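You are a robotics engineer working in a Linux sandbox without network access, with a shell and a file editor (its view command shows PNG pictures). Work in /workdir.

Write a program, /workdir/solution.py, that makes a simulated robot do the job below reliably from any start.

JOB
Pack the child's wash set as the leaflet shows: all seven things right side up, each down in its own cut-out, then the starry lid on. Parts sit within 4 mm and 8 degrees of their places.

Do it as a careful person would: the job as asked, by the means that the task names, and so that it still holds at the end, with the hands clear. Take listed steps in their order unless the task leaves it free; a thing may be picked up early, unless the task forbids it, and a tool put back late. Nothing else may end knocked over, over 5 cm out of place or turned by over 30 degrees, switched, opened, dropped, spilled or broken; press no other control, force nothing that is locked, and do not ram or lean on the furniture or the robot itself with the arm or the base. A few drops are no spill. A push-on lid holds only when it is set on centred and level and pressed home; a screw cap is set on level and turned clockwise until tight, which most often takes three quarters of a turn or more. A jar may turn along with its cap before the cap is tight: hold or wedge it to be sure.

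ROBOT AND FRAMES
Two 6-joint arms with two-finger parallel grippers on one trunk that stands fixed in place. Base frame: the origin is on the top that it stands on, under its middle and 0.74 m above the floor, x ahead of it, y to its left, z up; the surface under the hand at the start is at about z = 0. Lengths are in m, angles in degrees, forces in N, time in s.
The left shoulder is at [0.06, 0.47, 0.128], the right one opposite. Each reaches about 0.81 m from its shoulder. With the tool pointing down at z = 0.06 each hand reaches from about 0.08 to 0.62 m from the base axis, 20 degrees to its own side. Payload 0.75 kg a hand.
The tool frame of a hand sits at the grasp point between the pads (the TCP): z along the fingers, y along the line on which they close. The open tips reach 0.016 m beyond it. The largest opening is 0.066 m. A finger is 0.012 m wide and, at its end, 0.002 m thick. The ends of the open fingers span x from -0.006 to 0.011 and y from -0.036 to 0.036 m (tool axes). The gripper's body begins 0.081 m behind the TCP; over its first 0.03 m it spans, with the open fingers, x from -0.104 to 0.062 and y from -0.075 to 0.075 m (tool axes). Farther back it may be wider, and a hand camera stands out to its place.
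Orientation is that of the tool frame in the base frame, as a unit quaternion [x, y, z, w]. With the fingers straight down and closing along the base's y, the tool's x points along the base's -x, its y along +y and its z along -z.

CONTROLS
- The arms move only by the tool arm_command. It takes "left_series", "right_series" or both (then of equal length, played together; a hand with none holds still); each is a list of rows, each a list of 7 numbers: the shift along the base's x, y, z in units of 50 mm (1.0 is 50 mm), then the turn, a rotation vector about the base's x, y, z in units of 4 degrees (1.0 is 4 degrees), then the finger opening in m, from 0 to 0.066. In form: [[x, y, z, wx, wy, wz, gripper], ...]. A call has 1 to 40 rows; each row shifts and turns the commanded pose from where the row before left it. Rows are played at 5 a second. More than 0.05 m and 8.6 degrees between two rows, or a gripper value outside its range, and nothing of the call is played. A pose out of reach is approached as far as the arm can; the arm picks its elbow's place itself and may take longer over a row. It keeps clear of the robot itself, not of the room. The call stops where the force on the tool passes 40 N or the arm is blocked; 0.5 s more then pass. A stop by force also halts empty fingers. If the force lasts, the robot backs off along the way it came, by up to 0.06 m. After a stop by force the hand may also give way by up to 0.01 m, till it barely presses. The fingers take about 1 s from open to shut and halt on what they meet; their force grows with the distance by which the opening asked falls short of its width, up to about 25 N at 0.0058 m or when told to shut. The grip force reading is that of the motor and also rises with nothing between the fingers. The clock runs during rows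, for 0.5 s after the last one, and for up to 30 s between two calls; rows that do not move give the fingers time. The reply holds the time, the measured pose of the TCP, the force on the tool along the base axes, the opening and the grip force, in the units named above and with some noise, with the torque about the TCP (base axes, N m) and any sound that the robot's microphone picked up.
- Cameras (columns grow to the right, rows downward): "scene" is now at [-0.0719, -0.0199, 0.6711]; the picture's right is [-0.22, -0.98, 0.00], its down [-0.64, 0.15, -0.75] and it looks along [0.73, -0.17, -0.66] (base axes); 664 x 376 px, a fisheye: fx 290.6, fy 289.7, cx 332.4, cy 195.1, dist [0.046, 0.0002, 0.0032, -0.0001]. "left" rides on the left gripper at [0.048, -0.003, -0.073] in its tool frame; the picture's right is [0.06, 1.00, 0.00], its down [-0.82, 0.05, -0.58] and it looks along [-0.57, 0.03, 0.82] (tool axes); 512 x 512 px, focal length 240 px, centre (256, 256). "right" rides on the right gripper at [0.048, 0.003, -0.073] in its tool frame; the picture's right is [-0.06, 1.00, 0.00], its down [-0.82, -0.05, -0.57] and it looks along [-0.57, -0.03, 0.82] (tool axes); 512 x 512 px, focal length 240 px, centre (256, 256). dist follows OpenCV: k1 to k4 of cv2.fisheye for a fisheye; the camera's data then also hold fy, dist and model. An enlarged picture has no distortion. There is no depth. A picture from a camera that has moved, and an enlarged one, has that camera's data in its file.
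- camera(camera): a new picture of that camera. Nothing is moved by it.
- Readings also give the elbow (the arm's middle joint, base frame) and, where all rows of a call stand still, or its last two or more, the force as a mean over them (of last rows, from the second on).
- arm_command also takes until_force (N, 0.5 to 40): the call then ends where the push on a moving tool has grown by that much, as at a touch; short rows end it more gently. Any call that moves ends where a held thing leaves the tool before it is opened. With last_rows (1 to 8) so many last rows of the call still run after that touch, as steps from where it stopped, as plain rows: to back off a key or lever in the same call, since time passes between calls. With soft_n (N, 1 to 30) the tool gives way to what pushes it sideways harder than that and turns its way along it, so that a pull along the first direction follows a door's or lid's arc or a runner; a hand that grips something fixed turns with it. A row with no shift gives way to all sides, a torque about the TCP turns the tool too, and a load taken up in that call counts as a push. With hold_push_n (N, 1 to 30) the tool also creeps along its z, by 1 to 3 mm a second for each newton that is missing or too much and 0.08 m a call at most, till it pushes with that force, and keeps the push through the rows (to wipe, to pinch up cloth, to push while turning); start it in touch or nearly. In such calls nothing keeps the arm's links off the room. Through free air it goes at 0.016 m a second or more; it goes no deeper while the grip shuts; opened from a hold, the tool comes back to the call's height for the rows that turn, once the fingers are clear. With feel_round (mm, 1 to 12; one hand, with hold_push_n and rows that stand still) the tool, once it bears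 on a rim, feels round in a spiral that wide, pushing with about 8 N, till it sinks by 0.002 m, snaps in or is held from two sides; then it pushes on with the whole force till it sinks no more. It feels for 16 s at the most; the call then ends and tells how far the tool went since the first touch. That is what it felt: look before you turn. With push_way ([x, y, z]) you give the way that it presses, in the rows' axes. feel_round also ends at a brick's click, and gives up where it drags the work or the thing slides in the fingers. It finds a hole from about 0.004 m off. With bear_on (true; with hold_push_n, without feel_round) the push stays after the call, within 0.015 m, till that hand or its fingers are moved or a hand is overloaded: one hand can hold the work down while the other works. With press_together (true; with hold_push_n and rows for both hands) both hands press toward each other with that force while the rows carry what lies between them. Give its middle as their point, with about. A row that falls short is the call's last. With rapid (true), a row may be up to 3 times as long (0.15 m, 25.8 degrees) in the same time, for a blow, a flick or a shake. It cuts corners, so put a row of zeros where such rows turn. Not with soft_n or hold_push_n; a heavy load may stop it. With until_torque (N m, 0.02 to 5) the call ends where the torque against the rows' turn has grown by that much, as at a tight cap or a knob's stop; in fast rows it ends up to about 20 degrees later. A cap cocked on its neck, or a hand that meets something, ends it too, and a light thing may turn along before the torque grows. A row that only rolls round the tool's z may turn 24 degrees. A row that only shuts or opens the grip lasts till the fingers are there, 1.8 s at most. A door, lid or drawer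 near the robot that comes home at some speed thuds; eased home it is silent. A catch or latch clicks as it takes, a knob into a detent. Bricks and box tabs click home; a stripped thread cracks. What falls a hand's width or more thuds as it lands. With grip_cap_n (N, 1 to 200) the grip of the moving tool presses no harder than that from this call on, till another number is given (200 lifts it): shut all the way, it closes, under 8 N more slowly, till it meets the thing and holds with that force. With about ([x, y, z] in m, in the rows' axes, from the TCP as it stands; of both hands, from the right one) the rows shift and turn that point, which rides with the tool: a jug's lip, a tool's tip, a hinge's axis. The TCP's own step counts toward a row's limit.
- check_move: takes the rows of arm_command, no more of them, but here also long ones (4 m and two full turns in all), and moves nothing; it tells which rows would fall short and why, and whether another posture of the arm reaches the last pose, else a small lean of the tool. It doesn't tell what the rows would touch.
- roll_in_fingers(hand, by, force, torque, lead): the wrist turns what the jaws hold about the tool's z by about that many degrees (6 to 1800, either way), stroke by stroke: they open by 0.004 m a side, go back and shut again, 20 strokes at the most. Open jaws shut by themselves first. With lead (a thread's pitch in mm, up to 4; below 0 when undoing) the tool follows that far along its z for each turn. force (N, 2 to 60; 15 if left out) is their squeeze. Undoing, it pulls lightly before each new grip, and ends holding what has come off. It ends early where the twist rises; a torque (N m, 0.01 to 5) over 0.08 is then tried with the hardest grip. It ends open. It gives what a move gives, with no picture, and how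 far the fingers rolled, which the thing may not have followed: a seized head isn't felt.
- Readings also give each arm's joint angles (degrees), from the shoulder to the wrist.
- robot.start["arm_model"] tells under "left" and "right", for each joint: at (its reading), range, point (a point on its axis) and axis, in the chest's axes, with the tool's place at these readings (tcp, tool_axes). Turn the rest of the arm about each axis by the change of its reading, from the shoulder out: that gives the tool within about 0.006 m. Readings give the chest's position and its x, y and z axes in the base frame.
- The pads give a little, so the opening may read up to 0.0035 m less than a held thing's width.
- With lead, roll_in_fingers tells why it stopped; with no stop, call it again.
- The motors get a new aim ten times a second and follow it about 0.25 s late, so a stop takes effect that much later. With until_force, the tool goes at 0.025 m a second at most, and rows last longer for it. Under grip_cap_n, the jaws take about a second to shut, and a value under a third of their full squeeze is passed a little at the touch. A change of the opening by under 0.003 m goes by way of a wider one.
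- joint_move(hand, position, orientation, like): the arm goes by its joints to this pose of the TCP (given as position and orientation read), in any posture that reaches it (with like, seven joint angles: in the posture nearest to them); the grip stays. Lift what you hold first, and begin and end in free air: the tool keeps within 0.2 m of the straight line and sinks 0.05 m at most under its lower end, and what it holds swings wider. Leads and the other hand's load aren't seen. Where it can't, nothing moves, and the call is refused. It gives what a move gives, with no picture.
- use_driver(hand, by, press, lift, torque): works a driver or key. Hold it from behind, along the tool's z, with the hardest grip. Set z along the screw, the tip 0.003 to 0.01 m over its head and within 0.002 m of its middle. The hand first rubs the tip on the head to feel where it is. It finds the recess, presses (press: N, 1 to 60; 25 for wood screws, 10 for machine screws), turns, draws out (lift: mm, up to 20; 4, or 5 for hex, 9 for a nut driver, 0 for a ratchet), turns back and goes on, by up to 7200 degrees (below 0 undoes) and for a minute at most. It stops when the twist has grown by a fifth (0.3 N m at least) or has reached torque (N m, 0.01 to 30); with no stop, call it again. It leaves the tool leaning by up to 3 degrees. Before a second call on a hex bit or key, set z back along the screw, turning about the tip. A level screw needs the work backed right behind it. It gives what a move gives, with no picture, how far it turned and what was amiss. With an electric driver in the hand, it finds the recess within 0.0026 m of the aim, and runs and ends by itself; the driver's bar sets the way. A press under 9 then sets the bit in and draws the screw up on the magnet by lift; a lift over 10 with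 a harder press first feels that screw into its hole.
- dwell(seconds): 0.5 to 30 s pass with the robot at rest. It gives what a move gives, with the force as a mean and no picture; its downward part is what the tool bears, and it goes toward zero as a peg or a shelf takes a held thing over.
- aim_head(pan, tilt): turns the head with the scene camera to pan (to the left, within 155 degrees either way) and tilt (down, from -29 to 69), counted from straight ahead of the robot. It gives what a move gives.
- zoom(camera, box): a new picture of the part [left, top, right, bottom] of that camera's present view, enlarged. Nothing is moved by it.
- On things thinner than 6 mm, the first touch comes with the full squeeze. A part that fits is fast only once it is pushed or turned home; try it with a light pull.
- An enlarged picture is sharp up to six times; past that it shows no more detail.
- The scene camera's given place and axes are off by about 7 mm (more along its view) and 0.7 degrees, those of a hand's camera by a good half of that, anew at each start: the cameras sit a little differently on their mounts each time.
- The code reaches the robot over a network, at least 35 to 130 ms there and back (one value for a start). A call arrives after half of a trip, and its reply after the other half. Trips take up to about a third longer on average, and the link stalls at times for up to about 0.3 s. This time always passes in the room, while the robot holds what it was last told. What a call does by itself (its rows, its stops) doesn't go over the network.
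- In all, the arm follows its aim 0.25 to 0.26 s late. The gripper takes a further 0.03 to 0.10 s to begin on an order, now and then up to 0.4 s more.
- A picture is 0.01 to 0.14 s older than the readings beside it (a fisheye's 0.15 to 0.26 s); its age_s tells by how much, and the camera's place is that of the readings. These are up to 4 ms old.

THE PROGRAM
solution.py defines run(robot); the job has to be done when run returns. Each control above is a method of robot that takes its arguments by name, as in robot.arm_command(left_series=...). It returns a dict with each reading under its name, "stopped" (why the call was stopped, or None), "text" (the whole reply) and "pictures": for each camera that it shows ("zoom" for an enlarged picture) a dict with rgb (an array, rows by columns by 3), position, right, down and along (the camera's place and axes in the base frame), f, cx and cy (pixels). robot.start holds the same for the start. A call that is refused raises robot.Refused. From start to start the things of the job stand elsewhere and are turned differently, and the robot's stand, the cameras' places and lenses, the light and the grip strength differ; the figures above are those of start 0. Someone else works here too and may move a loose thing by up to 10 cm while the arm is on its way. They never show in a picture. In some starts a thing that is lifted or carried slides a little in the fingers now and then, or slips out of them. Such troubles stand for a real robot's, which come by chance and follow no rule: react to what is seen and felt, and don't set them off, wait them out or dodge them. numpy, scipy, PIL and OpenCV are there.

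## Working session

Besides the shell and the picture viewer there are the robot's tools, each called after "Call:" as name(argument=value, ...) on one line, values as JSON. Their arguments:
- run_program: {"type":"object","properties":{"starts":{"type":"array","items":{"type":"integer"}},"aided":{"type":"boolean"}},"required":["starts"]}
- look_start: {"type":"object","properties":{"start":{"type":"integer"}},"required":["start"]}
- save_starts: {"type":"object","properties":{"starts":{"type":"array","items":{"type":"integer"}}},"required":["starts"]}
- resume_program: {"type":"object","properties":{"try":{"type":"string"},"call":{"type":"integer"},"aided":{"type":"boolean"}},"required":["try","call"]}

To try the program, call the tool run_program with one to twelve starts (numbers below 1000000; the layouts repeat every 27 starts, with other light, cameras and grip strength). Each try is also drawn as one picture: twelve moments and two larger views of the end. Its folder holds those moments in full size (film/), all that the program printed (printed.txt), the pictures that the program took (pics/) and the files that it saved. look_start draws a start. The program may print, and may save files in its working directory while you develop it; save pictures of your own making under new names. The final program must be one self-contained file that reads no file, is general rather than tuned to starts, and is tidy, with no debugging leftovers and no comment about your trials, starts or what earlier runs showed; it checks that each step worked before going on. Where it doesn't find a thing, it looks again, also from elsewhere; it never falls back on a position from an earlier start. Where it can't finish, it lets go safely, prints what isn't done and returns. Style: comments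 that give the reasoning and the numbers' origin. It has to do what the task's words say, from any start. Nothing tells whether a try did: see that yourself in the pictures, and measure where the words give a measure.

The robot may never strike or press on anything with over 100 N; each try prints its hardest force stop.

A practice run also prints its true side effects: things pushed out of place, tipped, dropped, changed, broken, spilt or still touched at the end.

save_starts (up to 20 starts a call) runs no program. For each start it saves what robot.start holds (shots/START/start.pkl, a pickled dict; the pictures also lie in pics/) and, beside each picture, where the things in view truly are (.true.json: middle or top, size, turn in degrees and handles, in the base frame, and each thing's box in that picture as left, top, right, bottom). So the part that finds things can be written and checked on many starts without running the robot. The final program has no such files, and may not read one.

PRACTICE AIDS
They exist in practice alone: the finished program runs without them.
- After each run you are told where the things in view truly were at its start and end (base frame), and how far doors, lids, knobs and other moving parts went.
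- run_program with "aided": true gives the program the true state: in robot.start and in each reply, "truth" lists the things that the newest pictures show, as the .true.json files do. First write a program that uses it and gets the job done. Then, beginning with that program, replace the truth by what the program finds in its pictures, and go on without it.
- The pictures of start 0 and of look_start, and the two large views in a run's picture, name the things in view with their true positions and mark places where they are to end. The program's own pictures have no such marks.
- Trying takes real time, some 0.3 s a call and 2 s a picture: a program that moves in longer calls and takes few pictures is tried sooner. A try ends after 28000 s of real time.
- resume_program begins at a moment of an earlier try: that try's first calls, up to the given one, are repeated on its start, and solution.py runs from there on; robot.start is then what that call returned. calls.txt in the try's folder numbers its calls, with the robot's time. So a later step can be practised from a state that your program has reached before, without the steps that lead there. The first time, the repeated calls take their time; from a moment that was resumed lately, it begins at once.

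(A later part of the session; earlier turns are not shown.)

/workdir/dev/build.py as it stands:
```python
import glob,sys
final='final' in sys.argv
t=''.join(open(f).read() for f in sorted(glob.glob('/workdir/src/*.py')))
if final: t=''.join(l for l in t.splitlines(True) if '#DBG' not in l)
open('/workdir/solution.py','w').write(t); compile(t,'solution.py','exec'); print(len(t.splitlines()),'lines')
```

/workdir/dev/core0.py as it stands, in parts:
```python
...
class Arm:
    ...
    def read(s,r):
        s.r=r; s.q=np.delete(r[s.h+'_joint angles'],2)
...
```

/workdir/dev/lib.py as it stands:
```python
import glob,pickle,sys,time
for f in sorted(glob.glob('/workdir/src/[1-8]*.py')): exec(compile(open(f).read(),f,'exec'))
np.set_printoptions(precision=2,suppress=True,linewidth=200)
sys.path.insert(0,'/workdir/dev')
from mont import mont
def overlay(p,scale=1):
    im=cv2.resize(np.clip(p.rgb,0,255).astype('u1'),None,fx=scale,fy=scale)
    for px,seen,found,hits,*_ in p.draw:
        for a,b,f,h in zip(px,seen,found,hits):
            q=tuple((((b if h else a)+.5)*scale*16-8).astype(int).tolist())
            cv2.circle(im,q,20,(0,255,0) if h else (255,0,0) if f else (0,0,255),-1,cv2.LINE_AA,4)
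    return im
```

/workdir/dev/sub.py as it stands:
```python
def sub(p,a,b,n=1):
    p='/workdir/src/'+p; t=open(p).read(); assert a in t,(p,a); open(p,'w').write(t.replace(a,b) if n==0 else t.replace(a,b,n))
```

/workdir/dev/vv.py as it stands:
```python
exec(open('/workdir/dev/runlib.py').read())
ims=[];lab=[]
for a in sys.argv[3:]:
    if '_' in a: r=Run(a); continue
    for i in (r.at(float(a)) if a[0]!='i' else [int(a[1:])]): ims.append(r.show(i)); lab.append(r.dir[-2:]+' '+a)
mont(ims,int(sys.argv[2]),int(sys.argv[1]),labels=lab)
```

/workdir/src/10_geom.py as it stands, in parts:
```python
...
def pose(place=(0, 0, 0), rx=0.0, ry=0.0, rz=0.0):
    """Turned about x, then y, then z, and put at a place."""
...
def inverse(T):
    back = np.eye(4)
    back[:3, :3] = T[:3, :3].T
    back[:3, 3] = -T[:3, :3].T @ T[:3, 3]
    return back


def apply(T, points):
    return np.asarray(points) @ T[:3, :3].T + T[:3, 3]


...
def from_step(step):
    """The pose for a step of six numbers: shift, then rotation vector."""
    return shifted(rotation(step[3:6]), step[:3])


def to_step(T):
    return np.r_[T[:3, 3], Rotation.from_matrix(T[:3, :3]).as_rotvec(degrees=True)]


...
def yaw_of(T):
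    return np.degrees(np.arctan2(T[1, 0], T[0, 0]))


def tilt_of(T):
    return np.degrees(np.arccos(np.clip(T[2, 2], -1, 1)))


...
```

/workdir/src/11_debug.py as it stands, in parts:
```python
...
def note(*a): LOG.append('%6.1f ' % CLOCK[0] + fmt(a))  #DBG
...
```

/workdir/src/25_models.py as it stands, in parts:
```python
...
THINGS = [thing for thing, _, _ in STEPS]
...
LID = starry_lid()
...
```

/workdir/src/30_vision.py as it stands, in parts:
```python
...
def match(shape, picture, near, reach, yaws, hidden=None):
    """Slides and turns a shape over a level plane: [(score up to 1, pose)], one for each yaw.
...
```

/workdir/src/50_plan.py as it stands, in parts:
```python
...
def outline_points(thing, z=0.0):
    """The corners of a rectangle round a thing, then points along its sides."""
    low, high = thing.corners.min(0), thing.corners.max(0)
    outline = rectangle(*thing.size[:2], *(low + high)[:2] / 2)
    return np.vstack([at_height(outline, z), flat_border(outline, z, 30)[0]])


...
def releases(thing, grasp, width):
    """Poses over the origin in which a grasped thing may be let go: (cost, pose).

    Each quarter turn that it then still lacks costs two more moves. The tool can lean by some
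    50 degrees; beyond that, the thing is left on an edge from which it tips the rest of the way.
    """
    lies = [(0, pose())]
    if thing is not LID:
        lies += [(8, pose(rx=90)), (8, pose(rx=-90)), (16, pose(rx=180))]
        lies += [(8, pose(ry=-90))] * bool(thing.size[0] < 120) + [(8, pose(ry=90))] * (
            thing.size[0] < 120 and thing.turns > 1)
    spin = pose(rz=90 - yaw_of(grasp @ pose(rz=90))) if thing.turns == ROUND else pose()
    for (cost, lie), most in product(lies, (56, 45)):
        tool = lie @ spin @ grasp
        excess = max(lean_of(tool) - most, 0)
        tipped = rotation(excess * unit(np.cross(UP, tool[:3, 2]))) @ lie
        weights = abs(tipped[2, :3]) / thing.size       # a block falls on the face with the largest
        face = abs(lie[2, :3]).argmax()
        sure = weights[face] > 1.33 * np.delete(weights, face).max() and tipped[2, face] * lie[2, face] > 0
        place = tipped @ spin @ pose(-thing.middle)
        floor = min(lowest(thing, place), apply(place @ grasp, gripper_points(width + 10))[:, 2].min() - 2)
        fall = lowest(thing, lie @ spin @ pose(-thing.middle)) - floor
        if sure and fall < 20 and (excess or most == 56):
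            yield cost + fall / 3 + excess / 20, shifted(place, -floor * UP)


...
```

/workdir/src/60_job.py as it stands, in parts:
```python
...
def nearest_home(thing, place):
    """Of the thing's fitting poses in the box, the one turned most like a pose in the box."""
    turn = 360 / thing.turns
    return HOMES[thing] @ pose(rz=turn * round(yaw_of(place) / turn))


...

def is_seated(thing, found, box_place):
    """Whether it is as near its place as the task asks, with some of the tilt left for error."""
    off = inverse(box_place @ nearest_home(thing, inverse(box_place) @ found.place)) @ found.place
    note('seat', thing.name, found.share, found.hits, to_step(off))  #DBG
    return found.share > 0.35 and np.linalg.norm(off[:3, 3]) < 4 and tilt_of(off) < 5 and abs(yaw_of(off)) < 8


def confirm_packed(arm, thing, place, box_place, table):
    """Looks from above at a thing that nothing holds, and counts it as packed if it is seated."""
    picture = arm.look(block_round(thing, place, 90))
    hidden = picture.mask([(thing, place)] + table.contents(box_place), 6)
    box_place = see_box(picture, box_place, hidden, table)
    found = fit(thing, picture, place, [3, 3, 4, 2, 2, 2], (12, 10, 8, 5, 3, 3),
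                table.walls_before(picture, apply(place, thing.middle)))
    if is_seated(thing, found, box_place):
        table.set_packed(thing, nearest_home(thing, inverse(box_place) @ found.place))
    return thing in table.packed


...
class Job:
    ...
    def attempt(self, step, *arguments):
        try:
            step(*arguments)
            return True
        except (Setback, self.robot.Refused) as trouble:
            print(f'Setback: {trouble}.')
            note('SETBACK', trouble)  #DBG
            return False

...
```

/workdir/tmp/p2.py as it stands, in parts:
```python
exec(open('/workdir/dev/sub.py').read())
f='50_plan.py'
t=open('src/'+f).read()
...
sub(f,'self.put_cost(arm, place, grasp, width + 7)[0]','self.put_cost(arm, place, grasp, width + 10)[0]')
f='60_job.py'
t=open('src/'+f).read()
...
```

```bash
cd /workdir; cat > tmp/p3.py <<'E'
exec(open('/workdir/dev/sub.py').read())
f='50_plan.py'
t=open('src/'+f).read()
sub(f,t[t.index("    lies = [(0, pose())]"):t.index("    spin = pose(rz=90")],'''    lies = [(0, pose())]
    if thing is not LID:
        lies += [(8, pose(rx=90)), (8, pose(rx=-90)), (16, pose(rx=180))]
    if thing.size[0] < 120:     # on end, unless it would stand on a bow or a cap
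        lies += [(8, pose(ry=pitch)) for pitch in ((-90, 90) if thing.turns > 1 else (-90,))]
''')
f='60_job.py'
sub(f,'''        except (Setback, self.robot.Refused) as trouble:
            print(f'Setback: {trouble}.')
''','''        except Exception as trouble:    # a setback, a refused call, or a picture that makes no sense
            print(f'Setback: {trouble}.')
            if not isinstance(trouble, Setback): import traceback; traceback.print_exc(); print('BUG', traceback.format_exc())  #DBG
''')
E
python3 tmp/p3.py; (python3 tmp/t11.py 1 520 > tmp/o1.txt & python3 tmp/t11.py 2 520 > tmp/o2.txt; wait); cat tmp/o1.txt tmp/o2.txt
```

```text
13 bath boat [571. -54.] r 660 tang 79 gap 128 17 l lean+45 roll0/5.5 op54 > l lean+0 roll0/0.2 op54 2s
19 soap carton [179. 498.] r 122 tang 84 gap 13 5 FAIL 0s
5 bath boat [185. 504.] r 130 tang 55 gap 23 5 FAIL 0s
24 cream tin [188. 510.] r 134 tang 84 gap 25 5 l lean-24 roll0/7.1 op66 26s
16 shampoo [202. 474.] r 142 tang 48 gap 21 5 l lean+29 roll15/8.5 op63 > r lean+0 roll0/0.1 op58 7s
13 toothbrush carton [714. 280.] r 681 tang 79 gap 40 8 l lean-0 roll23/7.9 op37 > l lean+0 roll0/0.6 op40 1s
19 soap carton [203. 527.] r 154 tang 87 gap 35 7 l lean+43 roll15/10.0 op66 > l lean+0 roll0/0.2 op62 1s
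3 soap carton [614. 325.] r 573 tang 28 gap 10 10 l lean+29 roll15/6.8 op53 > l lean+0 roll0/0.2 op62 7s
13 toothbrush carton [688. 264.] r 661 tang 89 gap 76 8 l lean-0 roll23/5.6 op37 > l lean+0 roll0/0.6 op40 1s
22 soap carton [ 42. 342.] r 129 tang 14 gap 16 5 l lean+36 roll8/4.8 op65 > l lean+0 roll0/0.2 op62 7s
16 soap carton [640. 188.] r 645 tang 87 gap 11 10 l lean-14 roll23/14.7 op54 > l lean+0 roll0/0.2 op62 > r lean+0 roll0/0.2 op62 1s
9 balm tin [135. 362.] r 131 tang 60 gap 10 5 l lean-30 roll0/7.7 op52 > l lean-8 roll0/0.4 op52 28s
11 toothbrush carton [673. 140.] r 696 tang 35 gap 33 10 l lean+13 roll30/9.7 op34 > l lean+0 roll0/0.6 op40 1s
7 bath boat [199. 435.] r 144 tang 51 gap 35 5 l lean-23 roll15/6.2 op59 > l lean+0 roll0/0.2 op54 10s
11 balm tin [128. 349.] r 139 tang 2 gap 24 5 l lean+36 roll0/4.9 op52 25s
9 bath boat [540. 196.] r 552 tang 79 gap 12 10 l lean+15 roll15/7.0 op45 > r lean+0 roll0/0.2 op54 7s
769 samples 284 tested
13 toothbrush carton [728. 325.] r 683 tang 78 gap 29 8 l lean-0 roll30/8.0 op38 > l lean+0 roll0/0.6 op40 1s
11 balm tin [140. 370.] r 128 tang 13 gap 10 5 l lean-45 roll0/16.0 op52 > l lean+24 roll0/1.7 op52 2s
16 soap carton [686. 256.] r 662 tang 88 gap 84 8 l lean-0 roll23/11.5 op54 > l lean+0 roll0/0.1 op62 > r lean+0 roll0/0.2 op62 1s
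15 shampoo [165. 343.] r 165 tang 56 gap 24 5 l lean+36 roll0/5.1 op48 10s
13 toothbrush carton [727. 308.] r 687 tang 86 gap 49 8 l lean-0 roll30/8.1 op38 > l lean+0 roll0/0.6 op40 1s
7 bath boat [188. 416.] r 139 tang 56 gap 30 5 l lean-29 roll15/20.8 op45 > l lean+0 roll0/0.2 op54 1s
7 bath boat [194. 410.] r 147 tang 49 gap 33 5 l lean-15 roll15/6.4 op45 > l lean+0 roll0/0.2 op54 9s
13 toothbrush carton [693. 260.] r 667 tang 86 gap 76 8 l lean-0 roll23/6.2 op37 > l lean+0 roll0/0.6 op40 1s
24 cream tin [170. 478.] r 110 tang 87 gap 10 5 l lean-45 roll0/10.4 op66 > l lean+0 roll0/0.1 op66 1s
21 bath boat [155. 366.] r 141 tang 59 gap 12 5 l lean-45 roll0/19.1 op40 > l lean+16 roll0/0.8 op54 1s
11 balm tin [175. 441.] r 119 tang 61 gap 19 5 l lean-30 roll0/25.6 op52 > l lean+24 roll0/1.7 op52 1s
17 soap carton [618. 538.] r 562 tang 2 gap 20 7 l lean-0 roll23/13.1 op54 > l lean+0 roll0/0.2 op62 0s
13 toothbrush carton [700. 285.] r 666 tang 89 gap 66 8 l lean-0 roll23/6.1 op37 > l lean+0 roll0/0.6 op40 1s
8 cream tin [184. 459.] r 125 tang 2 gap 24 5 l lean-45 roll0/4.7 op66 > l lean+0 roll0/0.1 op66 36s
17 balm tin [177. 446.] r 120 tang 86 gap 23 5 l lean-45 roll0/11.5 op52 > l lean+16 roll0/0.7 op52 2s
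13 toothbrush carton [655. 221.] r 646 tang 86 gap 109 8 l lean-0 roll23/5.1 op37 > l lean+0 roll0/0.6 op40 2s
11 toothbrush carton [638. 129.] r 671 tang 38 gap 19 10 l lean-0 roll30/8.5 op38 > l lean+0 roll0/0.6 op40 1s
11 balm tin [182. 412.] r 135 tang 38 gap 24 5 l lean-24 roll0/6.8 op52 30s
5 bath boat [183. 464.] r 123 tang 81 gap 24 5 FAIL 0s
5 bath boat [197. 506.] r 142 tang 55 gap 34 5 l lean+29 roll15/9.2 op59 > l lean+0 roll0/0.2 op54 1s
11 toothbrush carton [602. 120.] r 645 tang 31 gap 22 10 l lean+14 roll23/6.5 op37 > l lean+0 roll0/0.6 op40 1s
25 bath boat [171. 394.] r 134 tang 45 gap 12 5 FAIL 0s
670 samples 269 tested
```

```bash
cd /workdir; python3 dev/build.py
```

```text
2157 lines
```

Call:
run_program(starts=[40,43,46,48], aided=true)

```text
start 40: the program ran to its end; ended at 439 s after 286 calls; force stops 0; side effects: none; picture: runs/021_start40/film.png
truly, at the start (base frame, m): wash set box middle [0.242, 0.054, 0.024], turned 86.0 degrees; toothbrush carton middle [0.635, 0.29, 0.011], turned 70.0 degrees; balm tin middle [0.483, 0.136, 0.011], turned -43.0 degrees; tooth gel carton middle [0.444, 0.237, 0.013], turned -93.0 degrees; travel shampoo middle [0.444, 0.459, 0.013], turned -1.0 degrees; honey soap carton middle [0.427, 0.056, 0.012], turned 50.0 degrees; cream tin middle [0.309, 0.339, 0.012], turned -61.0 degrees; bath boat middle [0.484, -0.083, 0.02], turned -35.0 degrees; starry lid middle [0.354, -0.361, 0.024], turned 76.0 degrees; wash set leaflet middle [0.656, -0.046, 0.133], turned -88.0 degrees
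truly, at the end (base frame, m): wash set box middle [0.242, 0.052, 0.024], turned 86.0 degrees; tooth gel carton middle [0.224, -0.006, 0.017], turned -94.0 degrees; travel shampoo middle [0.241, 0.115, 0.017], turned 86.0 degrees; honey soap carton middle [0.289, -0.032, 0.016], turned 86.0 degrees; cream tin middle [0.293, 0.046, 0.016], turned -36.0 degrees; bath boat middle [0.303, 0.126, 0.024], turned 86.0 degrees; starry lid middle [0.242, 0.053, 0.054], turned 86.0 degrees
Setback: the shampoo seems to be out of its place.
The set is packed and the lid is on.
time 439.1

start 43: the program ran to its end; ended at 542 s after 341 calls; force stops 0; side effects: none; picture: runs/021_start43/film.png
truly, at the start (base frame, m): wash set box middle [0.325, -0.041, 0.024], turned -1.0 degrees; toothbrush carton middle [0.457, 0.206, 0.011], turned 80.0 degrees; balm tin middle [0.296, 0.231, 0.011], turned 29.0 degrees; tooth gel carton middle [0.554, 0.414, 0.013], turned -42.0 degrees; travel shampoo middle [0.204, 0.403, 0.013], turned 51.0 degrees; honey soap carton middle [0.597, 0.229, 0.012], turned -108.0 degrees; cream tin middle [0.333, 0.354, 0.012], turned 99.0 degrees; bath boat middle [0.369, 0.155, 0.02], turned 47.0 degrees; starry lid middle [0.31, -0.345, 0.024], turned 106.0 degrees; wash set leaflet middle [0.604, -0.06, 0.133], turned -90.0 degrees
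truly, at the end (base frame, m): wash set box middle [0.326, -0.034, 0.024], turned -1.0 degrees; tooth gel carton middle [0.266, -0.02, 0.017], turned -1.0 degrees; travel shampoo middle [0.391, -0.03, 0.017], turned -1.0 degrees; honey soap carton middle [0.243, -0.085, 0.016], turned 179.0 degrees; cream tin middle [0.322, -0.087, 0.016], turned 35.0 degrees; starry lid middle [0.328, -0.033, 0.054], turned -1.0 degrees
Setback: the box has been moved.
Setback: I lost sight of the balm tin.
The set is packed and the lid is on.
time 542.3

start 46: the program ran to its end; ended at 525 s after 319 calls; force stops 0; side effects: none; picture: runs/021_start46/film.png
truly, at the start (base frame, m): wash set box middle [0.26, -0.006, 0.024], turned -89.0 degrees; toothbrush carton middle [0.401, 0.24, 0.011], turned -90.0 degrees; balm tin middle [0.459, 0.061, 0.011], turned -7.0 degrees; tooth gel carton middle [0.525, 0.422, 0.013], turned -113.0 degrees; travel shampoo middle [0.072, 0.268, 0.013], turned -106.0 degrees; honey soap carton middle [0.233, 0.478, 0.012], turned -74.0 degrees; cream tin middle [0.06, 0.089, 0.012], turned -174.0 degrees; bath boat middle [0.509, 0.313, 0.02], turned -17.0 degrees; starry lid middle [0.352, -0.316, 0.024], turned 105.0 degrees; wash set leaflet middle [0.603, 0.033, 0.133], turned -90.0 degrees
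truly, at the end (base frame, m): wash set box middle [0.263, -0.005, 0.024], turned -89.0 degrees; toothbrush carton middle [0.33, 0.031, 0.015], turned -89.0 degrees; balm tin middle [0.329, -0.097, 0.015], turned -8.0 degrees; travel shampoo middle [0.269, -0.07, 0.017], turned -90.0 degrees; cream tin middle [0.212, -0.003, 0.016], turned 71.0 degrees; bath boat middle [0.209, -0.083, 0.024], turned -89.0 degrees; starry lid middle [0.265, -0.003, 0.054], turned -89.0 degrees
Setback: I lost sight of the cream tin.
The set is packed and the lid is on.
time 525.3

start 48: the program ran to its end; ended at 406 s after 267 calls; force stops 0; side effects: none; picture: runs/021_start48/film.png
truly, at the start (base frame, m): wash set box middle [0.387, 0.107, 0.024], turned 8.0 degrees; toothbrush carton middle [0.537, 0.392, 0.011], turned -48.0 degrees; balm tin middle [0.158, 0.234, 0.011], turned -75.0 degrees; tooth gel carton middle [0.383, 0.428, 0.013], turned -95.0 degrees; travel shampoo middle [0.081, 0.253, 0.013], turned 61.0 degrees; honey soap carton middle [0.311, 0.472, 0.012], turned 55.0 degrees; cream tin middle [0.104, 0.081, 0.012], turned 29.0 degrees; bath boat middle [0.234, 0.31, 0.02], turned 82.0 degrees; starry lid middle [0.336, -0.271, 0.024], turned 110.0 degrees; wash set leaflet middle [0.653, 0.064, 0.133], turned -92.0 degrees
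truly, at the end (base frame, m): wash set box middle [0.388, 0.108, 0.024], turned 8.0 degrees; toothbrush carton middle [0.344, 0.17, 0.015], turned 8.0 degrees; balm tin middle [0.473, 0.182, 0.015], turned -141.0 degrees; travel shampoo middle [0.451, 0.124, 0.017], turned 8.0 degrees; cream tin middle [0.391, 0.054, 0.016], turned 37.0 degrees; bath boat middle [0.47, 0.064, 0.024], turned 7.0 degrees; starry lid middle [0.389, 0.109, 0.054], turned 8.0 degrees; centre column middle [0.23, -0.745, 0.052], turned -90.0 degrees
The set is packed and the lid is on.
time 405.3
```

```bash
cd /workdir; grep -v -E "settle|search" runs/021_start40/log.txt | sed -n 8,22p | cut -c1-170; echo ...; grep -E "seat shampoo|SETBACK|box close" runs/021_start40/log.txt | cut -c1-170; for r in runs/018_start45 ; do grep -E "seat |SETBACK|box close" $r/log.txt | cut -c1-170; done; echo; grep -E "shampoo" runs/021_start43/log.txt | grep -v search | cut -c1-170 | head -8;  grep -E "soap" runs/021_start46/log.txt | grep -v search | cut -c1-170 | head -12
```

```text
  23.0 level left 0.70 0.86 580
  23.0 travel left [300.0 380.0 300.0] gap 10.15 of 8 rows 13
  27.0    error [2.2 -4.1 0.2] [0.2 2.1 -1.5]
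  33.9 fingers right 1.00 [-1.6 -1.6 3.9 -0.2 -0.3 -0.2] [0.9 1.0 1.2]
  33.9 travel right [218.2 -28.4 200.0] gap 94.97 of 8 rows 19
  44.6 level right 0.81 0.79 529
  44.6 travel right [300.0 -420.0 300.0] gap 105.20 of 8 rows 19
  50.1    error [-1.1 -9.5 4.0] [0.8 -0.4 1.7]
  50.1 MOVE toothbrush carton left 1.75 False lean 7.83 opening 43 goal [100.0 120.0 0.0 -0.0 -0.0 -90.0]
  50.1 travel left [620.2 260.1 94.2] gap 23.35 of 8 rows 15
  70.9 sight toothbrush carton 0.73 0.93 171 [10.4 4.2 0.2 -1.3 -1.5 0.2]
  74.2 track toothbrush carton 1.00 184 [-1.1 -1.4 0.6 -0.5 0.2 -0.4]
  76.9 track toothbrush carton 0.93 95 [-0.3 -0.1 0.2 0.2 0.2 -0.0]
  79.6 gripped toothbrush carton 22.30 [-0.3 -0.6 1.4 0.4 -0.1 -0.1]
  81.6 held toothbrush carton 0.97 93 [1.0 0.0 -1.2 -0.2 -0.1 0.2] sd [0.1 0.3 0.3 0.7 0.2 0.0] 20.80
...
 257.2 seat shampoo 0.96 142 [-1.4 0.3 -0.9 3.4 1.3 -0.2]
 373.4 box close 0.94 356 [-0.5 0.9 1.2 0.2 -0.2 0.2]
 373.4 seat shampoo 0.93 142 [-1.0 -2.2 -3.2 0.9 1.4 -0.9]
 373.4 SETBACK the shampoo seems to be out of its place
 400.1 seat shampoo 0.99 136 [-1.3 0.7 -0.2 4.4 -1.2 -0.2]
 404.9 box close 0.94 355 [-0.5 0.9 1.2 0.2 -0.2 0.2]
 404.9 seat shampoo 0.91 139 [-1.0 -2.3 -3.2 0.9 1.4 -0.9]
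  89.4 seat toothbrush carton 0.94 102 [-1.2 0.4 -1.8 -0.8 -0.6 0.3]
 124.9 seat balm tin 0.83 30 [-1.2 -1.2 -0.7 -0.3 0.1 0.3]
 167.1 seat tooth gel carton 0.99 91 [-1.3 -0.3 0.0 -1.0 0.0 -0.1]
 239.0 seat shampoo 0.91 135 [0.0 -0.5 -1.1 -3.2 0.8 0.0]
 264.8 SETBACK the left arm was stopped: stopped in row 7 (left hand): the held thing left the tool; the commanded pose is now the measured one
 361.6 seat soap carton 0.88 91 [-1.1 1.5 -0.8 -0.1 -0.3 -0.0]
 395.8 seat cream tin 0.81 29 [-0.0 -0.8 -1.3 -0.2 0.0 0.7]
 427.5 seat bath boat 0.98 101 [0.3 0.4 -0.7 0.1 1.3 -0.4]
 431.4 box close 0.88 292 [-0.0 -0.2 0.4 0.5 0.1 0.0]
 431.4 seat toothbrush carton 0.99 183 [0.2 0.6 -1.1 -3.9 1.7 0.1]
 431.4 seat balm tin 0.86 31 [-1.3 -0.7 -0.7 -0.1 -0.4 0.0]
 431.4 seat tooth gel carton 0.94 139 [0.7 -2.5 -1.4 -8.1 -0.7 -0.1]
 431.4 SETBACK the tooth gel carton seems to be out of its place
 447.3 seat tooth gel carton 0.96 146 [-0.7 -1.3 -0.5 -3.5 -0.8 0.0]
 452.9 box close 0.88 292 [0.0 -0.3 0.1 0.5 0.0 0.0]
 452.9 seat toothbrush carton 1.00 184 [0.2 0.7 -1.0 -3.9 1.7 0.1]
 452.9 seat balm tin 0.86 31 [-1.4 -0.8 -0.7 -0.0 -0.7 0.0]
 452.9 seat shampoo 0.75 125 [1.6 -1.1 -2.8 -5.5 0.7 -0.1]
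 452.9 SETBACK the shampoo seems to be out of its place
 474.7 seat shampoo 0.98 169 [-0.5 1.0 -1.5 0.3 1.6 -0.3]
 479.7 box close 0.88 290 [-0.0 -0.2 0.3 0.5 0.0 0.0]
 479.7 seat toothbrush carton 0.99 183 [0.2 0.6 -1.1 -3.9 1.7 0.1]
 479.7 seat balm tin 0.83 30 [-1.4 -0.8 -0.7 -0.1 -0.5 0.0]
 479.7 seat soap carton 0.98 89 [0.1 0.2 2.0 -0.5 -0.7 -0.2]
 479.7 seat cream tin 0.94 34 [-0.5 -0.7 -0.3 -0.4 0.1 0.1]
 479.7 seat bath boat 0.78 91 [1.3 -0.0 -1.3 -1.5 0.3 -0.1]
 479.7 seat tooth gel carton 0.95 139 [0.7 -2.5 -1.4 -8.1 -0.7 -0.1]
 479.7 seat shampoo 0.75 125 [1.5 -1.0 -2.7 -5.3 0.7 -0.1]
 511.8 lid seat [0.1 2.0 3.6 -0.2 0.6 0.2]

 206.1 MOVE shampoo left 2.88 False lean 22.06 opening 63 goal [100.0 -80.0 0.0 0.0 0.0 60.0]
 221.2 sight shampoo 0.75 0.96 160 [-13.0 4.5 3.0 -0.3 1.9 -1.0]
 224.4 track shampoo 0.99 166 [1.5 -1.3 -0.5 -0.3 0.3 -0.1]
 231.1 track shampoo 0.98 162 [0.2 -0.1 0.6 0.3 0.5 -0.1]
 235.3 gripped shampoo 41.90 [-0.3 0.2 -1.0 -0.5 -0.4 -0.1]
 237.3 held shampoo 0.45 55 [-1.8 0.6 -3.0 -0.9 0.3 0.6] sd [0.3 0.3 0.3 0.7 0.3 0.1] 41.00
 244.3 held shampoo 0.43 53 [0.0 0.7 0.1 -0.7 -0.1 0.6] sd [0.3 0.3 0.2 0.7 0.3 0.1] 41.00
 266.3 MOVE shampoo right 0.12 True lean 0.51 opening 58 goal [386.3 -37.7 5.0 0.0 0.0 -1.7]
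 277.6 MOVE soap carton left 2.61 False lean 16.90 opening 66.00 goal [420.0 240.0 0.0 0.0 0.0 150.0]
 294.1 sight soap carton 0.84 0.61 78 [-2.5 13.1 -7.1 0.9 0.7 1.6]
 296.5 track soap carton 0.54 68 [0.2 -2.7 0.2 1.4 -0.1 0.4]
 299.4 track soap carton 0.75 69 [-0.3 -0.3 0.9 0.6 -0.2 0.3]
 301.6 gripped soap carton 45.80 [-0.6 -0.9 0.7 -0.2 -0.1 0.4]
 303.6 held soap carton 0.55 54 [-0.9 -0.2 -1.1 -0.1 10.5 2.9] sd [0.1 0.2 0.2 0.6 0.1 0.1] 45.80
 311.0 held soap carton 0.54 52 [0.6 0.4 -0.9 -0.0 -0.3 1.6] sd [0.1 0.2 0.2 0.6 0.1 0.1] 44.50
 323.3 MOVE soap carton left 0.16 True lean 0.09 opening 62 goal [208.8 77.5 5.0 0.0 0.0 -89.3]
 328.7 sight soap carton 0.89 0.85 88 [6.3 6.7 -2.7 1.1 2.2 -179.4]
 328.7 MOVE soap carton left 0.16 True lean 1.47 opening 62 goal [208.8 77.5 5.0 0.0 0.0 90.7]
 330.6 sight soap carton 0.89 0.95 99 [-0.1 0.1 -3.8 -0.2 0.8 -0.2]
 332.9 track soap carton 0.88 91 [0.8 0.4 0.4 -0.2 -0.5 0.4]
```

```bash
cd /workdir; cat > tmp/p4.py <<'E'
exec(open('/workdir/dev/sub.py').read())
f='60_job.py'
t=open('src/'+f).read()
sub(f,t[t.index("def is_seated"):t.index("def confirm_packed")],'''def is_seated(thing, found, box_place):
    """A thing can't jam in its cut-out: it is on the floor, or has an edge on the insert, 10 mm up."""
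    off = inverse(box_place @ nearest_home(thing, inverse(box_place) @ found.place)) @ found.place
    note('seat', thing.name, found.share, found.hits, to_step(off))  #DBG
    return (found.share > 0.35 and apply(off, outline_points(thing))[:, 2].max() < 5 and tilt_of(off) < 15
            and np.linalg.norm(off[:2, 3]) < 4 and abs(yaw_of(off)) < 8)


''')
E
python3 tmp/p4.py; grep -h " seat " runs/01[58]*/log.txt runs/021*/log.txt | grep -v "lid seat" | python3 -c "
import sys,re
exec(open('dev/lib.py').read())
v=[]
for l in sys.stdin:
    m=re.match(r' *([\d.]+) seat (.*?) ([\d.]+) (\d+) \[(.*)\]',l); th=[t for t in THINGS if t.name==m[2]][0]
    off=from_step(np.array(list(map(float,m[5].split())))); z=apply(off,outline_points(th))[:,2].max(); v.append((z,np.linalg.norm(off[:2,3]),float(m[3])))
    if z>3.5 or v[-1][1]>3 or v[-1][2]<0.5: print(l.strip(),'%.1f'%z)
print(len(v),np.percentile(v,[1,50,99],axis=0))
"; for d in runs/0{09,10,11,12,13,14,15,17,18,21}_*; do grep -B3 -E "left the tool|slipped" $d/log.txt 2>/dev/null | grep -v -E "settle|^--" | cut -c1-130 | sed "s/^/${d#runs/} /" | tail -8; done
```

```text
392.4 seat bath boat 0.98 111 [-6.6 -0.2 -1.4 0.8 -0.5 -0.1] -0.9
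413.8 seat toothbrush carton 0.45 90 [0.8 2.6 0.4 2.0 0.9 -0.7] 2.1
82.3 seat toothbrush carton 0.97 105 [0.7 0.6 1.6 -0.1 -2.4 -0.1] 5.0
102.3 seat toothbrush carton 0.97 179 [0.0 1.5 0.8 1.1 -2.5 0.0] 4.5
378.8 seat toothbrush carton 0.38 77 [-0.3 1.0 -1.8 1.3 -0.4 0.4] -1.0
383.1 seat toothbrush carton 0.85 156 [1.0 -0.2 -0.1 -1.5 2.4 -0.4] 3.5
111.7 seat toothbrush carton 0.96 176 [-0.9 1.0 1.6 0.4 -3.3 0.2] 6.3
487.8 seat tooth gel carton 0.49 84 [-0.1 -0.4 -0.4 1.6 -0.4 0.1] 0.4
250 [[-2.11  0.22  0.5 ]
 [-0.33  1.14  0.88]
 [ 4.03  2.69  1.  ]]
011_start1  292.7 gripped cream tin 46.10 [-1.0 0.9 -0.1 0.3 0.3 0.2]
011_start1  294.5 held cream tin 0.92 23 [0.5 -0.3 1.4 0.0 0.0 -0.0] sd [0.3 0.2 0.3 0.4 0.6 2.0] 46.10
011_start1  294.5 travel left [302.0 -78.5 92.6] via None gap 15.30 of 8 rows 12
011_start1  297.5 SETBACK the left arm was stopped: stopped in row 11 (left hand): the held thing left the tool; the commanded pose is now th
018_start45  261.2 track soap carton 0.92 76 [0.7 -0.2 0.0 -0.3 -0.1 0.2]
018_start45  262.7 gripped soap carton 42.90 [0.9 0.2 0.4 -0.3 -0.0 0.3]
018_start45  264.8 SETBACK the left arm was stopped: stopped in row 7 (left hand): the held thing left the tool; the commanded pose is now the
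018_start46  307.4 track soap carton 0.57 59 [-0.5 -1.2 0.2 0.0 0.2 0.2]
018_start46  309.0 gripped soap carton 43.20 [-0.7 -0.5 -0.3 0.3 0.1 0.1]
018_start46  311.6 SETBACK the left arm was stopped: stopped in row 7 (left hand): the held thing left the tool; the commanded pose is now the
018_start47  211.2 track soap carton 1.00 91 [-0.3 -0.1 0.3 -0.1 0.1 0.0]
018_start47  213.0 gripped soap carton 42.90 [0.8 0.2 -0.2 -0.2 -0.1 -0.0]
018_start47  215.8 SETBACK the left arm was stopped: stopped in row 7 (left hand): the held thing left the tool; the commanded pose is now the
```

```bash
cd /workdir; for s in 45 47; do grep -E "soap" runs/018_start$s/log.txt | cut -c1-150 | awk '$1>190' | head -12; echo; done; grep -h " seat toothbrush" runs/01[58]*/log.txt runs/021*/log.txt -H | grep -E "82.3|102.3|111.7"; grep -l "392.4 seat bath" runs/*/log.txt
```

```text
 209.5 search soap carton 0.72 0.76 93 [163.1 297.6 12.1] 83.94 tilt 0.08
 243.6 search soap carton 0.80 0.75 92 [163.1 297.6 12.1] 84.05 tilt 0.07
 243.6 MOVE soap carton left 0.69 False lean 15.99 opening 62 goal [100.0 80.0 0.0 0.0 0.0 120.0]
 256.6 sight soap carton 0.81 0.88 73 [-6.6 3.4 -1.5 -1.0 0.4 1.9]
 259.7 track soap carton 0.89 74 [0.4 0.1 0.5 -0.9 -0.0 0.5]
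 261.2 track soap carton 0.92 76 [0.7 -0.2 0.0 -0.3 -0.1 0.2]
 262.7 gripped soap carton 42.90 [0.9 0.2 0.4 -0.3 -0.0 0.3]
 271.6 search soap carton 0.75 0.86 115 [161.6 294.4 18.7] 84.03 tilt 2.04
 271.6 MOVE soap carton left 0.66 False lean 15.32 opening 62 goal [100.0 80.0 0.0 0.0 0.0 -60.0]
 297.6 sight soap carton 0.90 1.00 91 [-1.0 1.4 -7.0 -2.5 -0.3 1.8]
 299.9 track soap carton 1.00 91 [1.3 -0.3 0.1 -0.5 -0.3 0.4]
 301.4 track soap carton 1.00 91 [0.4 0.1 0.1 -0.2 -0.0 0.2]

 201.7 search soap carton 0.80 0.86 81 [499.3 239.8 11.9] 178.83 tilt 0.08
 201.7 MOVE soap carton left 0.62 True lean 7.92 opening 62 goal [176.4 -91.4 5.0 0.0 0.0 172.9]
 206.6 sight soap carton 0.81 0.88 91 [3.0 -1.9 1.9 -0.1 -1.4 0.4]
 209.7 track soap carton 1.00 91 [-1.4 -0.2 -0.1 0.2 -0.0 -0.2]
 211.2 track soap carton 1.00 91 [-0.3 -0.1 0.3 -0.1 0.1 0.0]
 213.0 gripped soap carton 42.90 [0.8 0.2 -0.2 -0.2 -0.1 -0.0]
 221.0 search soap carton 0.72 0.70 86 [495.1 240.9 12.0] -179.51 tilt 0.95
 221.0 MOVE soap carton left 0.78 True lean 8.87 opening 62 goal [176.4 -91.4 5.0 0.0 0.0 -7.1]
 245.5 sight soap carton 0.81 0.87 90 [5.1 -0.5 1.5 0.3 -0.3 -0.2]
 251.4 track soap carton 0.88 91 [-1.2 -1.1 0.1 0.1 -0.1 -0.1]
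 254.1 track soap carton 1.00 91 [-0.3 -0.2 -0.1 -0.0 0.2 -0.0]
 255.6 gripped soap carton 43.00 [0.1 -0.3 0.1 -0.2 0.0 0.1]

runs/018_start41/log.txt:  82.3 seat toothbrush carton 0.97 105 [0.7 0.6 1.6 -0.1 -2.4 -0.1]
runs/018_start43/log.txt: 102.3 seat toothbrush carton 0.97 179 [0.0 1.5 0.8 1.1 -2.5 0.0]
runs/021_start43/log.txt: 111.7 seat toothbrush carton 0.96 176 [-0.9 1.0 1.6 0.4 -3.3 0.2]
runs/015_start0/log.txt
```

```bash
cd /workdir; for r in 018_start41 018_start43 021_start43; do echo $r; grep -E "toothbrush|lowered|lined" runs/$r/log.txt | grep -v search | cut -c1-150 | awk '/lowered/{n++} n<1 && /lined/ || n==1 && /lowered/ || /seat tooth/' ; done; python3 dev/vv.py 520 3 018_start41 82.3 018_start43 102.3 021_start43 111.7
```

```text
018_start41
  61.9   lined 2.49 [-2.4 0.4 45.5 0.1 0.3 -0.6]
  65.9   lined 0.48 [-0.5 -0.3 3.0 -0.1 -0.3 0.1]
  67.2   lined 0.58 [-0.1 -0.5 0.3 -0.6 -1.0 0.1]
  69.1   lowered 9.30 [2.4 0.2 3.9 -1.8 -3.6 -0.1] [-4.8, 9.2, 11.3]
  82.3 seat toothbrush carton 0.97 105 [0.7 0.6 1.6 -0.1 -2.4 -0.1]
 306.4 seat toothbrush carton 0.84 150 [0.3 -0.7 -0.7 -1.4 0.2 -0.6]
018_start43
  87.6   lined 2.66 [2.6 0.6 46.3 -0.6 0.1 0.5]
  90.7   lined 1.21 [-1.2 0.3 2.9 -1.1 -0.0 0.2]
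  95.8   lined 0.35 [0.1 -0.1 -1.5 -1.5 -0.8 0.2]
  97.9   lowered 3.50 [0.6 -0.1 2.0 -2.4 -0.8 -0.5] [-5.1, 10.3, 1.7]
 102.3 seat toothbrush carton 0.97 179 [0.0 1.5 0.8 1.1 -2.5 0.0]
 735.0 seat toothbrush carton 0.94 164 [1.4 -0.4 -0.6 -2.0 -0.1 -0.2]
021_start43
  96.5   lined 2.28 [2.2 1.3 45.0 -0.3 0.2 0.5]
  99.7   lined 0.75 [0.3 0.4 3.1 -0.5 -0.1 0.2]
 104.8   lined 1.77 [-1.8 0.9 -0.2 -0.7 -0.3 0.0]
 106.3   lined 0.92 [0.9 0.2 0.6 -1.2 -0.9 0.1]
 108.4   lowered 1.58 [0.1 -0.2 0.3 -2.4 -0.6 -0.4] [-4.1, 10.5, 0.2]
 111.7 seat toothbrush carton 0.96 176 [-0.9 1.0 1.6 0.4 -3.3 0.2]
 505.2 seat toothbrush carton 0.87 152 [0.7 -1.1 -0.1 -2.6 -0.1 -0.3]
```

View /workdir/tmp/a.png

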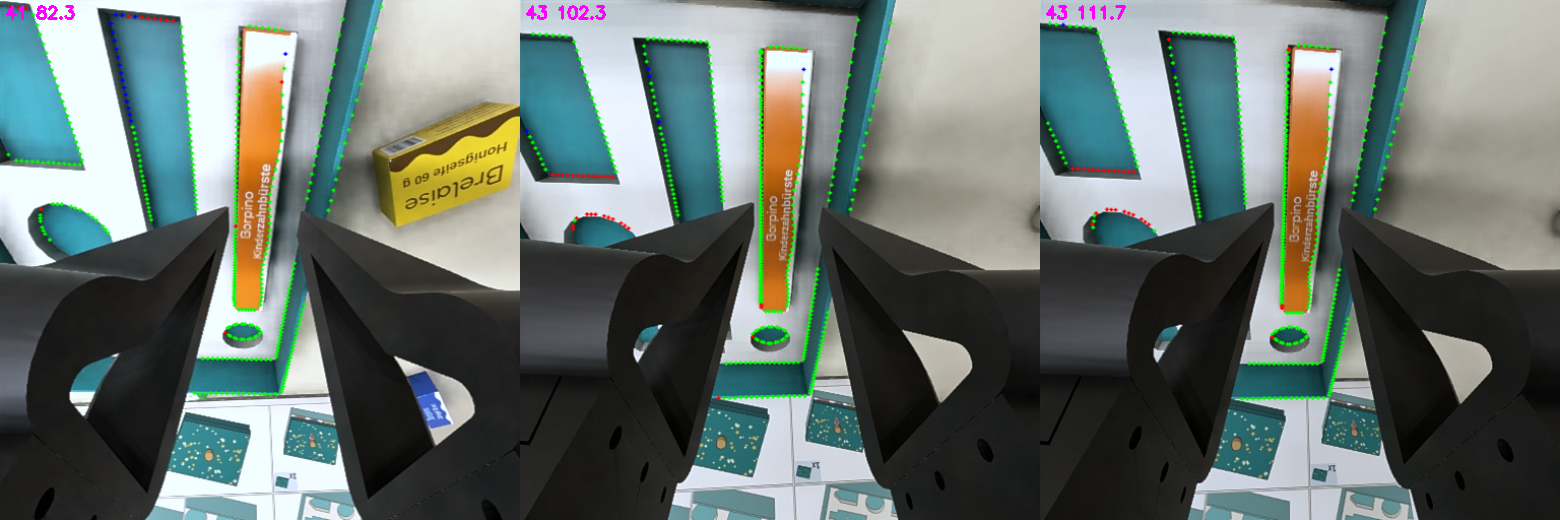

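```bash
cd /workdir; cat > tmp/p4.py <<'E'
exec(open('/workdir/dev/sub.py').read())
f='60_job.py'
t=open('src/'+f).read()
sub(f,t[t.index("def is_seated"):t.index("def confirm_packed")],'''def is_seated(thing, found, box_place):
    """A thing can't jam in its cut-out: it is on the floor, or has an edge on the insert.

    That edge is then 10 mm too high and its middle 5 mm. The other limits are the task's.
    """
    off = inverse(box_place @ nearest_home(thing, inverse(box_place) @ found.place)) @ found.place
    note('seat', thing.name, found.share, found.hits, to_step(off))  #DBG
    heights = apply(off, outline_points(thing)[:4])[:, 2]
    return (found.share > 0.35 and heights.max() < 7.5 and heights.mean() < 3 and tilt_of(off) < 15
            and np.linalg.norm(off[:2, 3]) < 4 and abs(yaw_of(off)) < 8)


''')
E
python3 tmp/p4.py; cat tmp/e5.py; cat tmp/d3.py | head -60
```

```text
import random
def run(robot):
    global carry
    rnd=random.Random(int(abs(robot.start['left_position'][0])*1e7)+SEED)
    victims=set(rnd.sample(THINGS+[LID],NDROP)); real_carry=carry
    def carry(arm,goal,table):
        thing=arm.held
        if thing not in victims: return real_carry(arm,goal,table)
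        victims.discard(thing)
        def play(commands):
            del arm.play
            rows=arm.rows(commands)[:40]; k=rnd.randrange(len(rows))
            rows=[r[:6]+[(thing.width+8)/1000 if i>=k else 0.0] for i,r in enumerate(rows)][:k+4]
            arm.take_readings(robot.arm_command(**{arm.hand+'_series':rows}))
            arm.take_readings(robot.arm_command(**{arm.hand+'_series':[[0]*6+[(thing.width+8)/1000]]*3}))
            arm.command,arm.in_step=arm.joints,False
            r=robot.camera(camera='scene'); next(COUNTER)
            t=[(x['centre'],x.get('tilt')) for x in r.get('truth',[]) if x['name'].endswith(thing.name)]
            print('DROP',thing.name,t); note('DROP',thing.name,t)
            raise Setback('dropped')
        arm.play=play
        real_carry(arm,goal,table)
    try: Job(robot).run()
    finally: print('time', CLOCK[0]); dbg_save()
SEED,NDROP=0,4
exec(open('/workdir/dev/runlib.py').read())
from multiprocessing import Pool
cv2.setNumThreads(1)
cases=pickle.load(open('/workdir/tmp/drops.pkl','rb'))
def one(c):
    k,name,centre,tilt,z,place,gain=c
    thing=[t for t in THINGS if t.name==name][0]
    j=json.load(open(z[:-4]+'.json')); j['rgb']=np.array(Image.open(z).convert('RGB'))
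    # the head's correction, as the job has it
    files=sorted(glob.glob(os.path.dirname(z)+'/*scene.json'),key=lambda f:int(os.path.basename(f).split('_')[0]))
    given=camera_pose(json.load(open([f for f in files if int(os.path.basename(f).split('_')[0])<int(os.path.basename(z).split('_')[0])][-1])))
    corr=[l for l in open(os.path.dirname(z)+'/../log.txt') if 'correction' in l][0].split('correction')[1].strip(' []\n')
    p=Picture(j,given@from_step(np.array(corr.split(),float)),gain)
    t0=time.time()
    ray=centre-p.place[:3,3]; mid=centre+ray*(28-centre[2])/ray[2]
    near=pose(mid-thing.middle+[4,-3,0])
    yaws=np.arange(0,360/min(thing.turns,2) if thing.turns!=ROUND else 360,np.clip(900/thing.size[0],6,15))
    f=locate(thing,p,near,25,yaws,[8,8,15,15,15,10],rough=4,tumbled=True)
    if not f: return '%s %s tilt %d NONE'%(k,name,tilt),np.clip(p.rgb,0,255).astype('u1'),True
    c=apply(f.place,(thing.corners.min(0)+thing.corners.max(0))/2)
    p.draw=[]; fit(thing,p,f.place,[1,1,1,1,1,1],(3,))
    bad=abs(tilt_of(f.place)-tilt)>10 or np.linalg.norm(c-centre)>24
    im=overlay(p); h=im.shape[0]
    return '%s %s tilt %d/%.0f off %s share %.2f hits %d score %.2f  %.1fs'%(k,name,tilt,tilt_of(f.place),(c-centre).round(),f.share,f.hits,f.score,time.time()-t0),im[h//6:-h//6,h//6:-h//6],bad
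sel=[c for c in cases if len(sys.argv)<2 or c[3]>0 or c[2][2]>21]
with Pool(2) as P: res=P.map(one,sel)
for t,im,bad in res:
    if bad or len(sys.argv)>1: print('BAD' if bad else '   ',t)
print(sum(r[2] for r in res),'bad of',len(res))
b=[r for r in res if r[2]]
if b: mont([r[1] for r in b],4,300,labels=[r[0][:14] for r in b])
```

```bash
cd /workdir; python3 dev/build.py
```

```text
2162 lines
```

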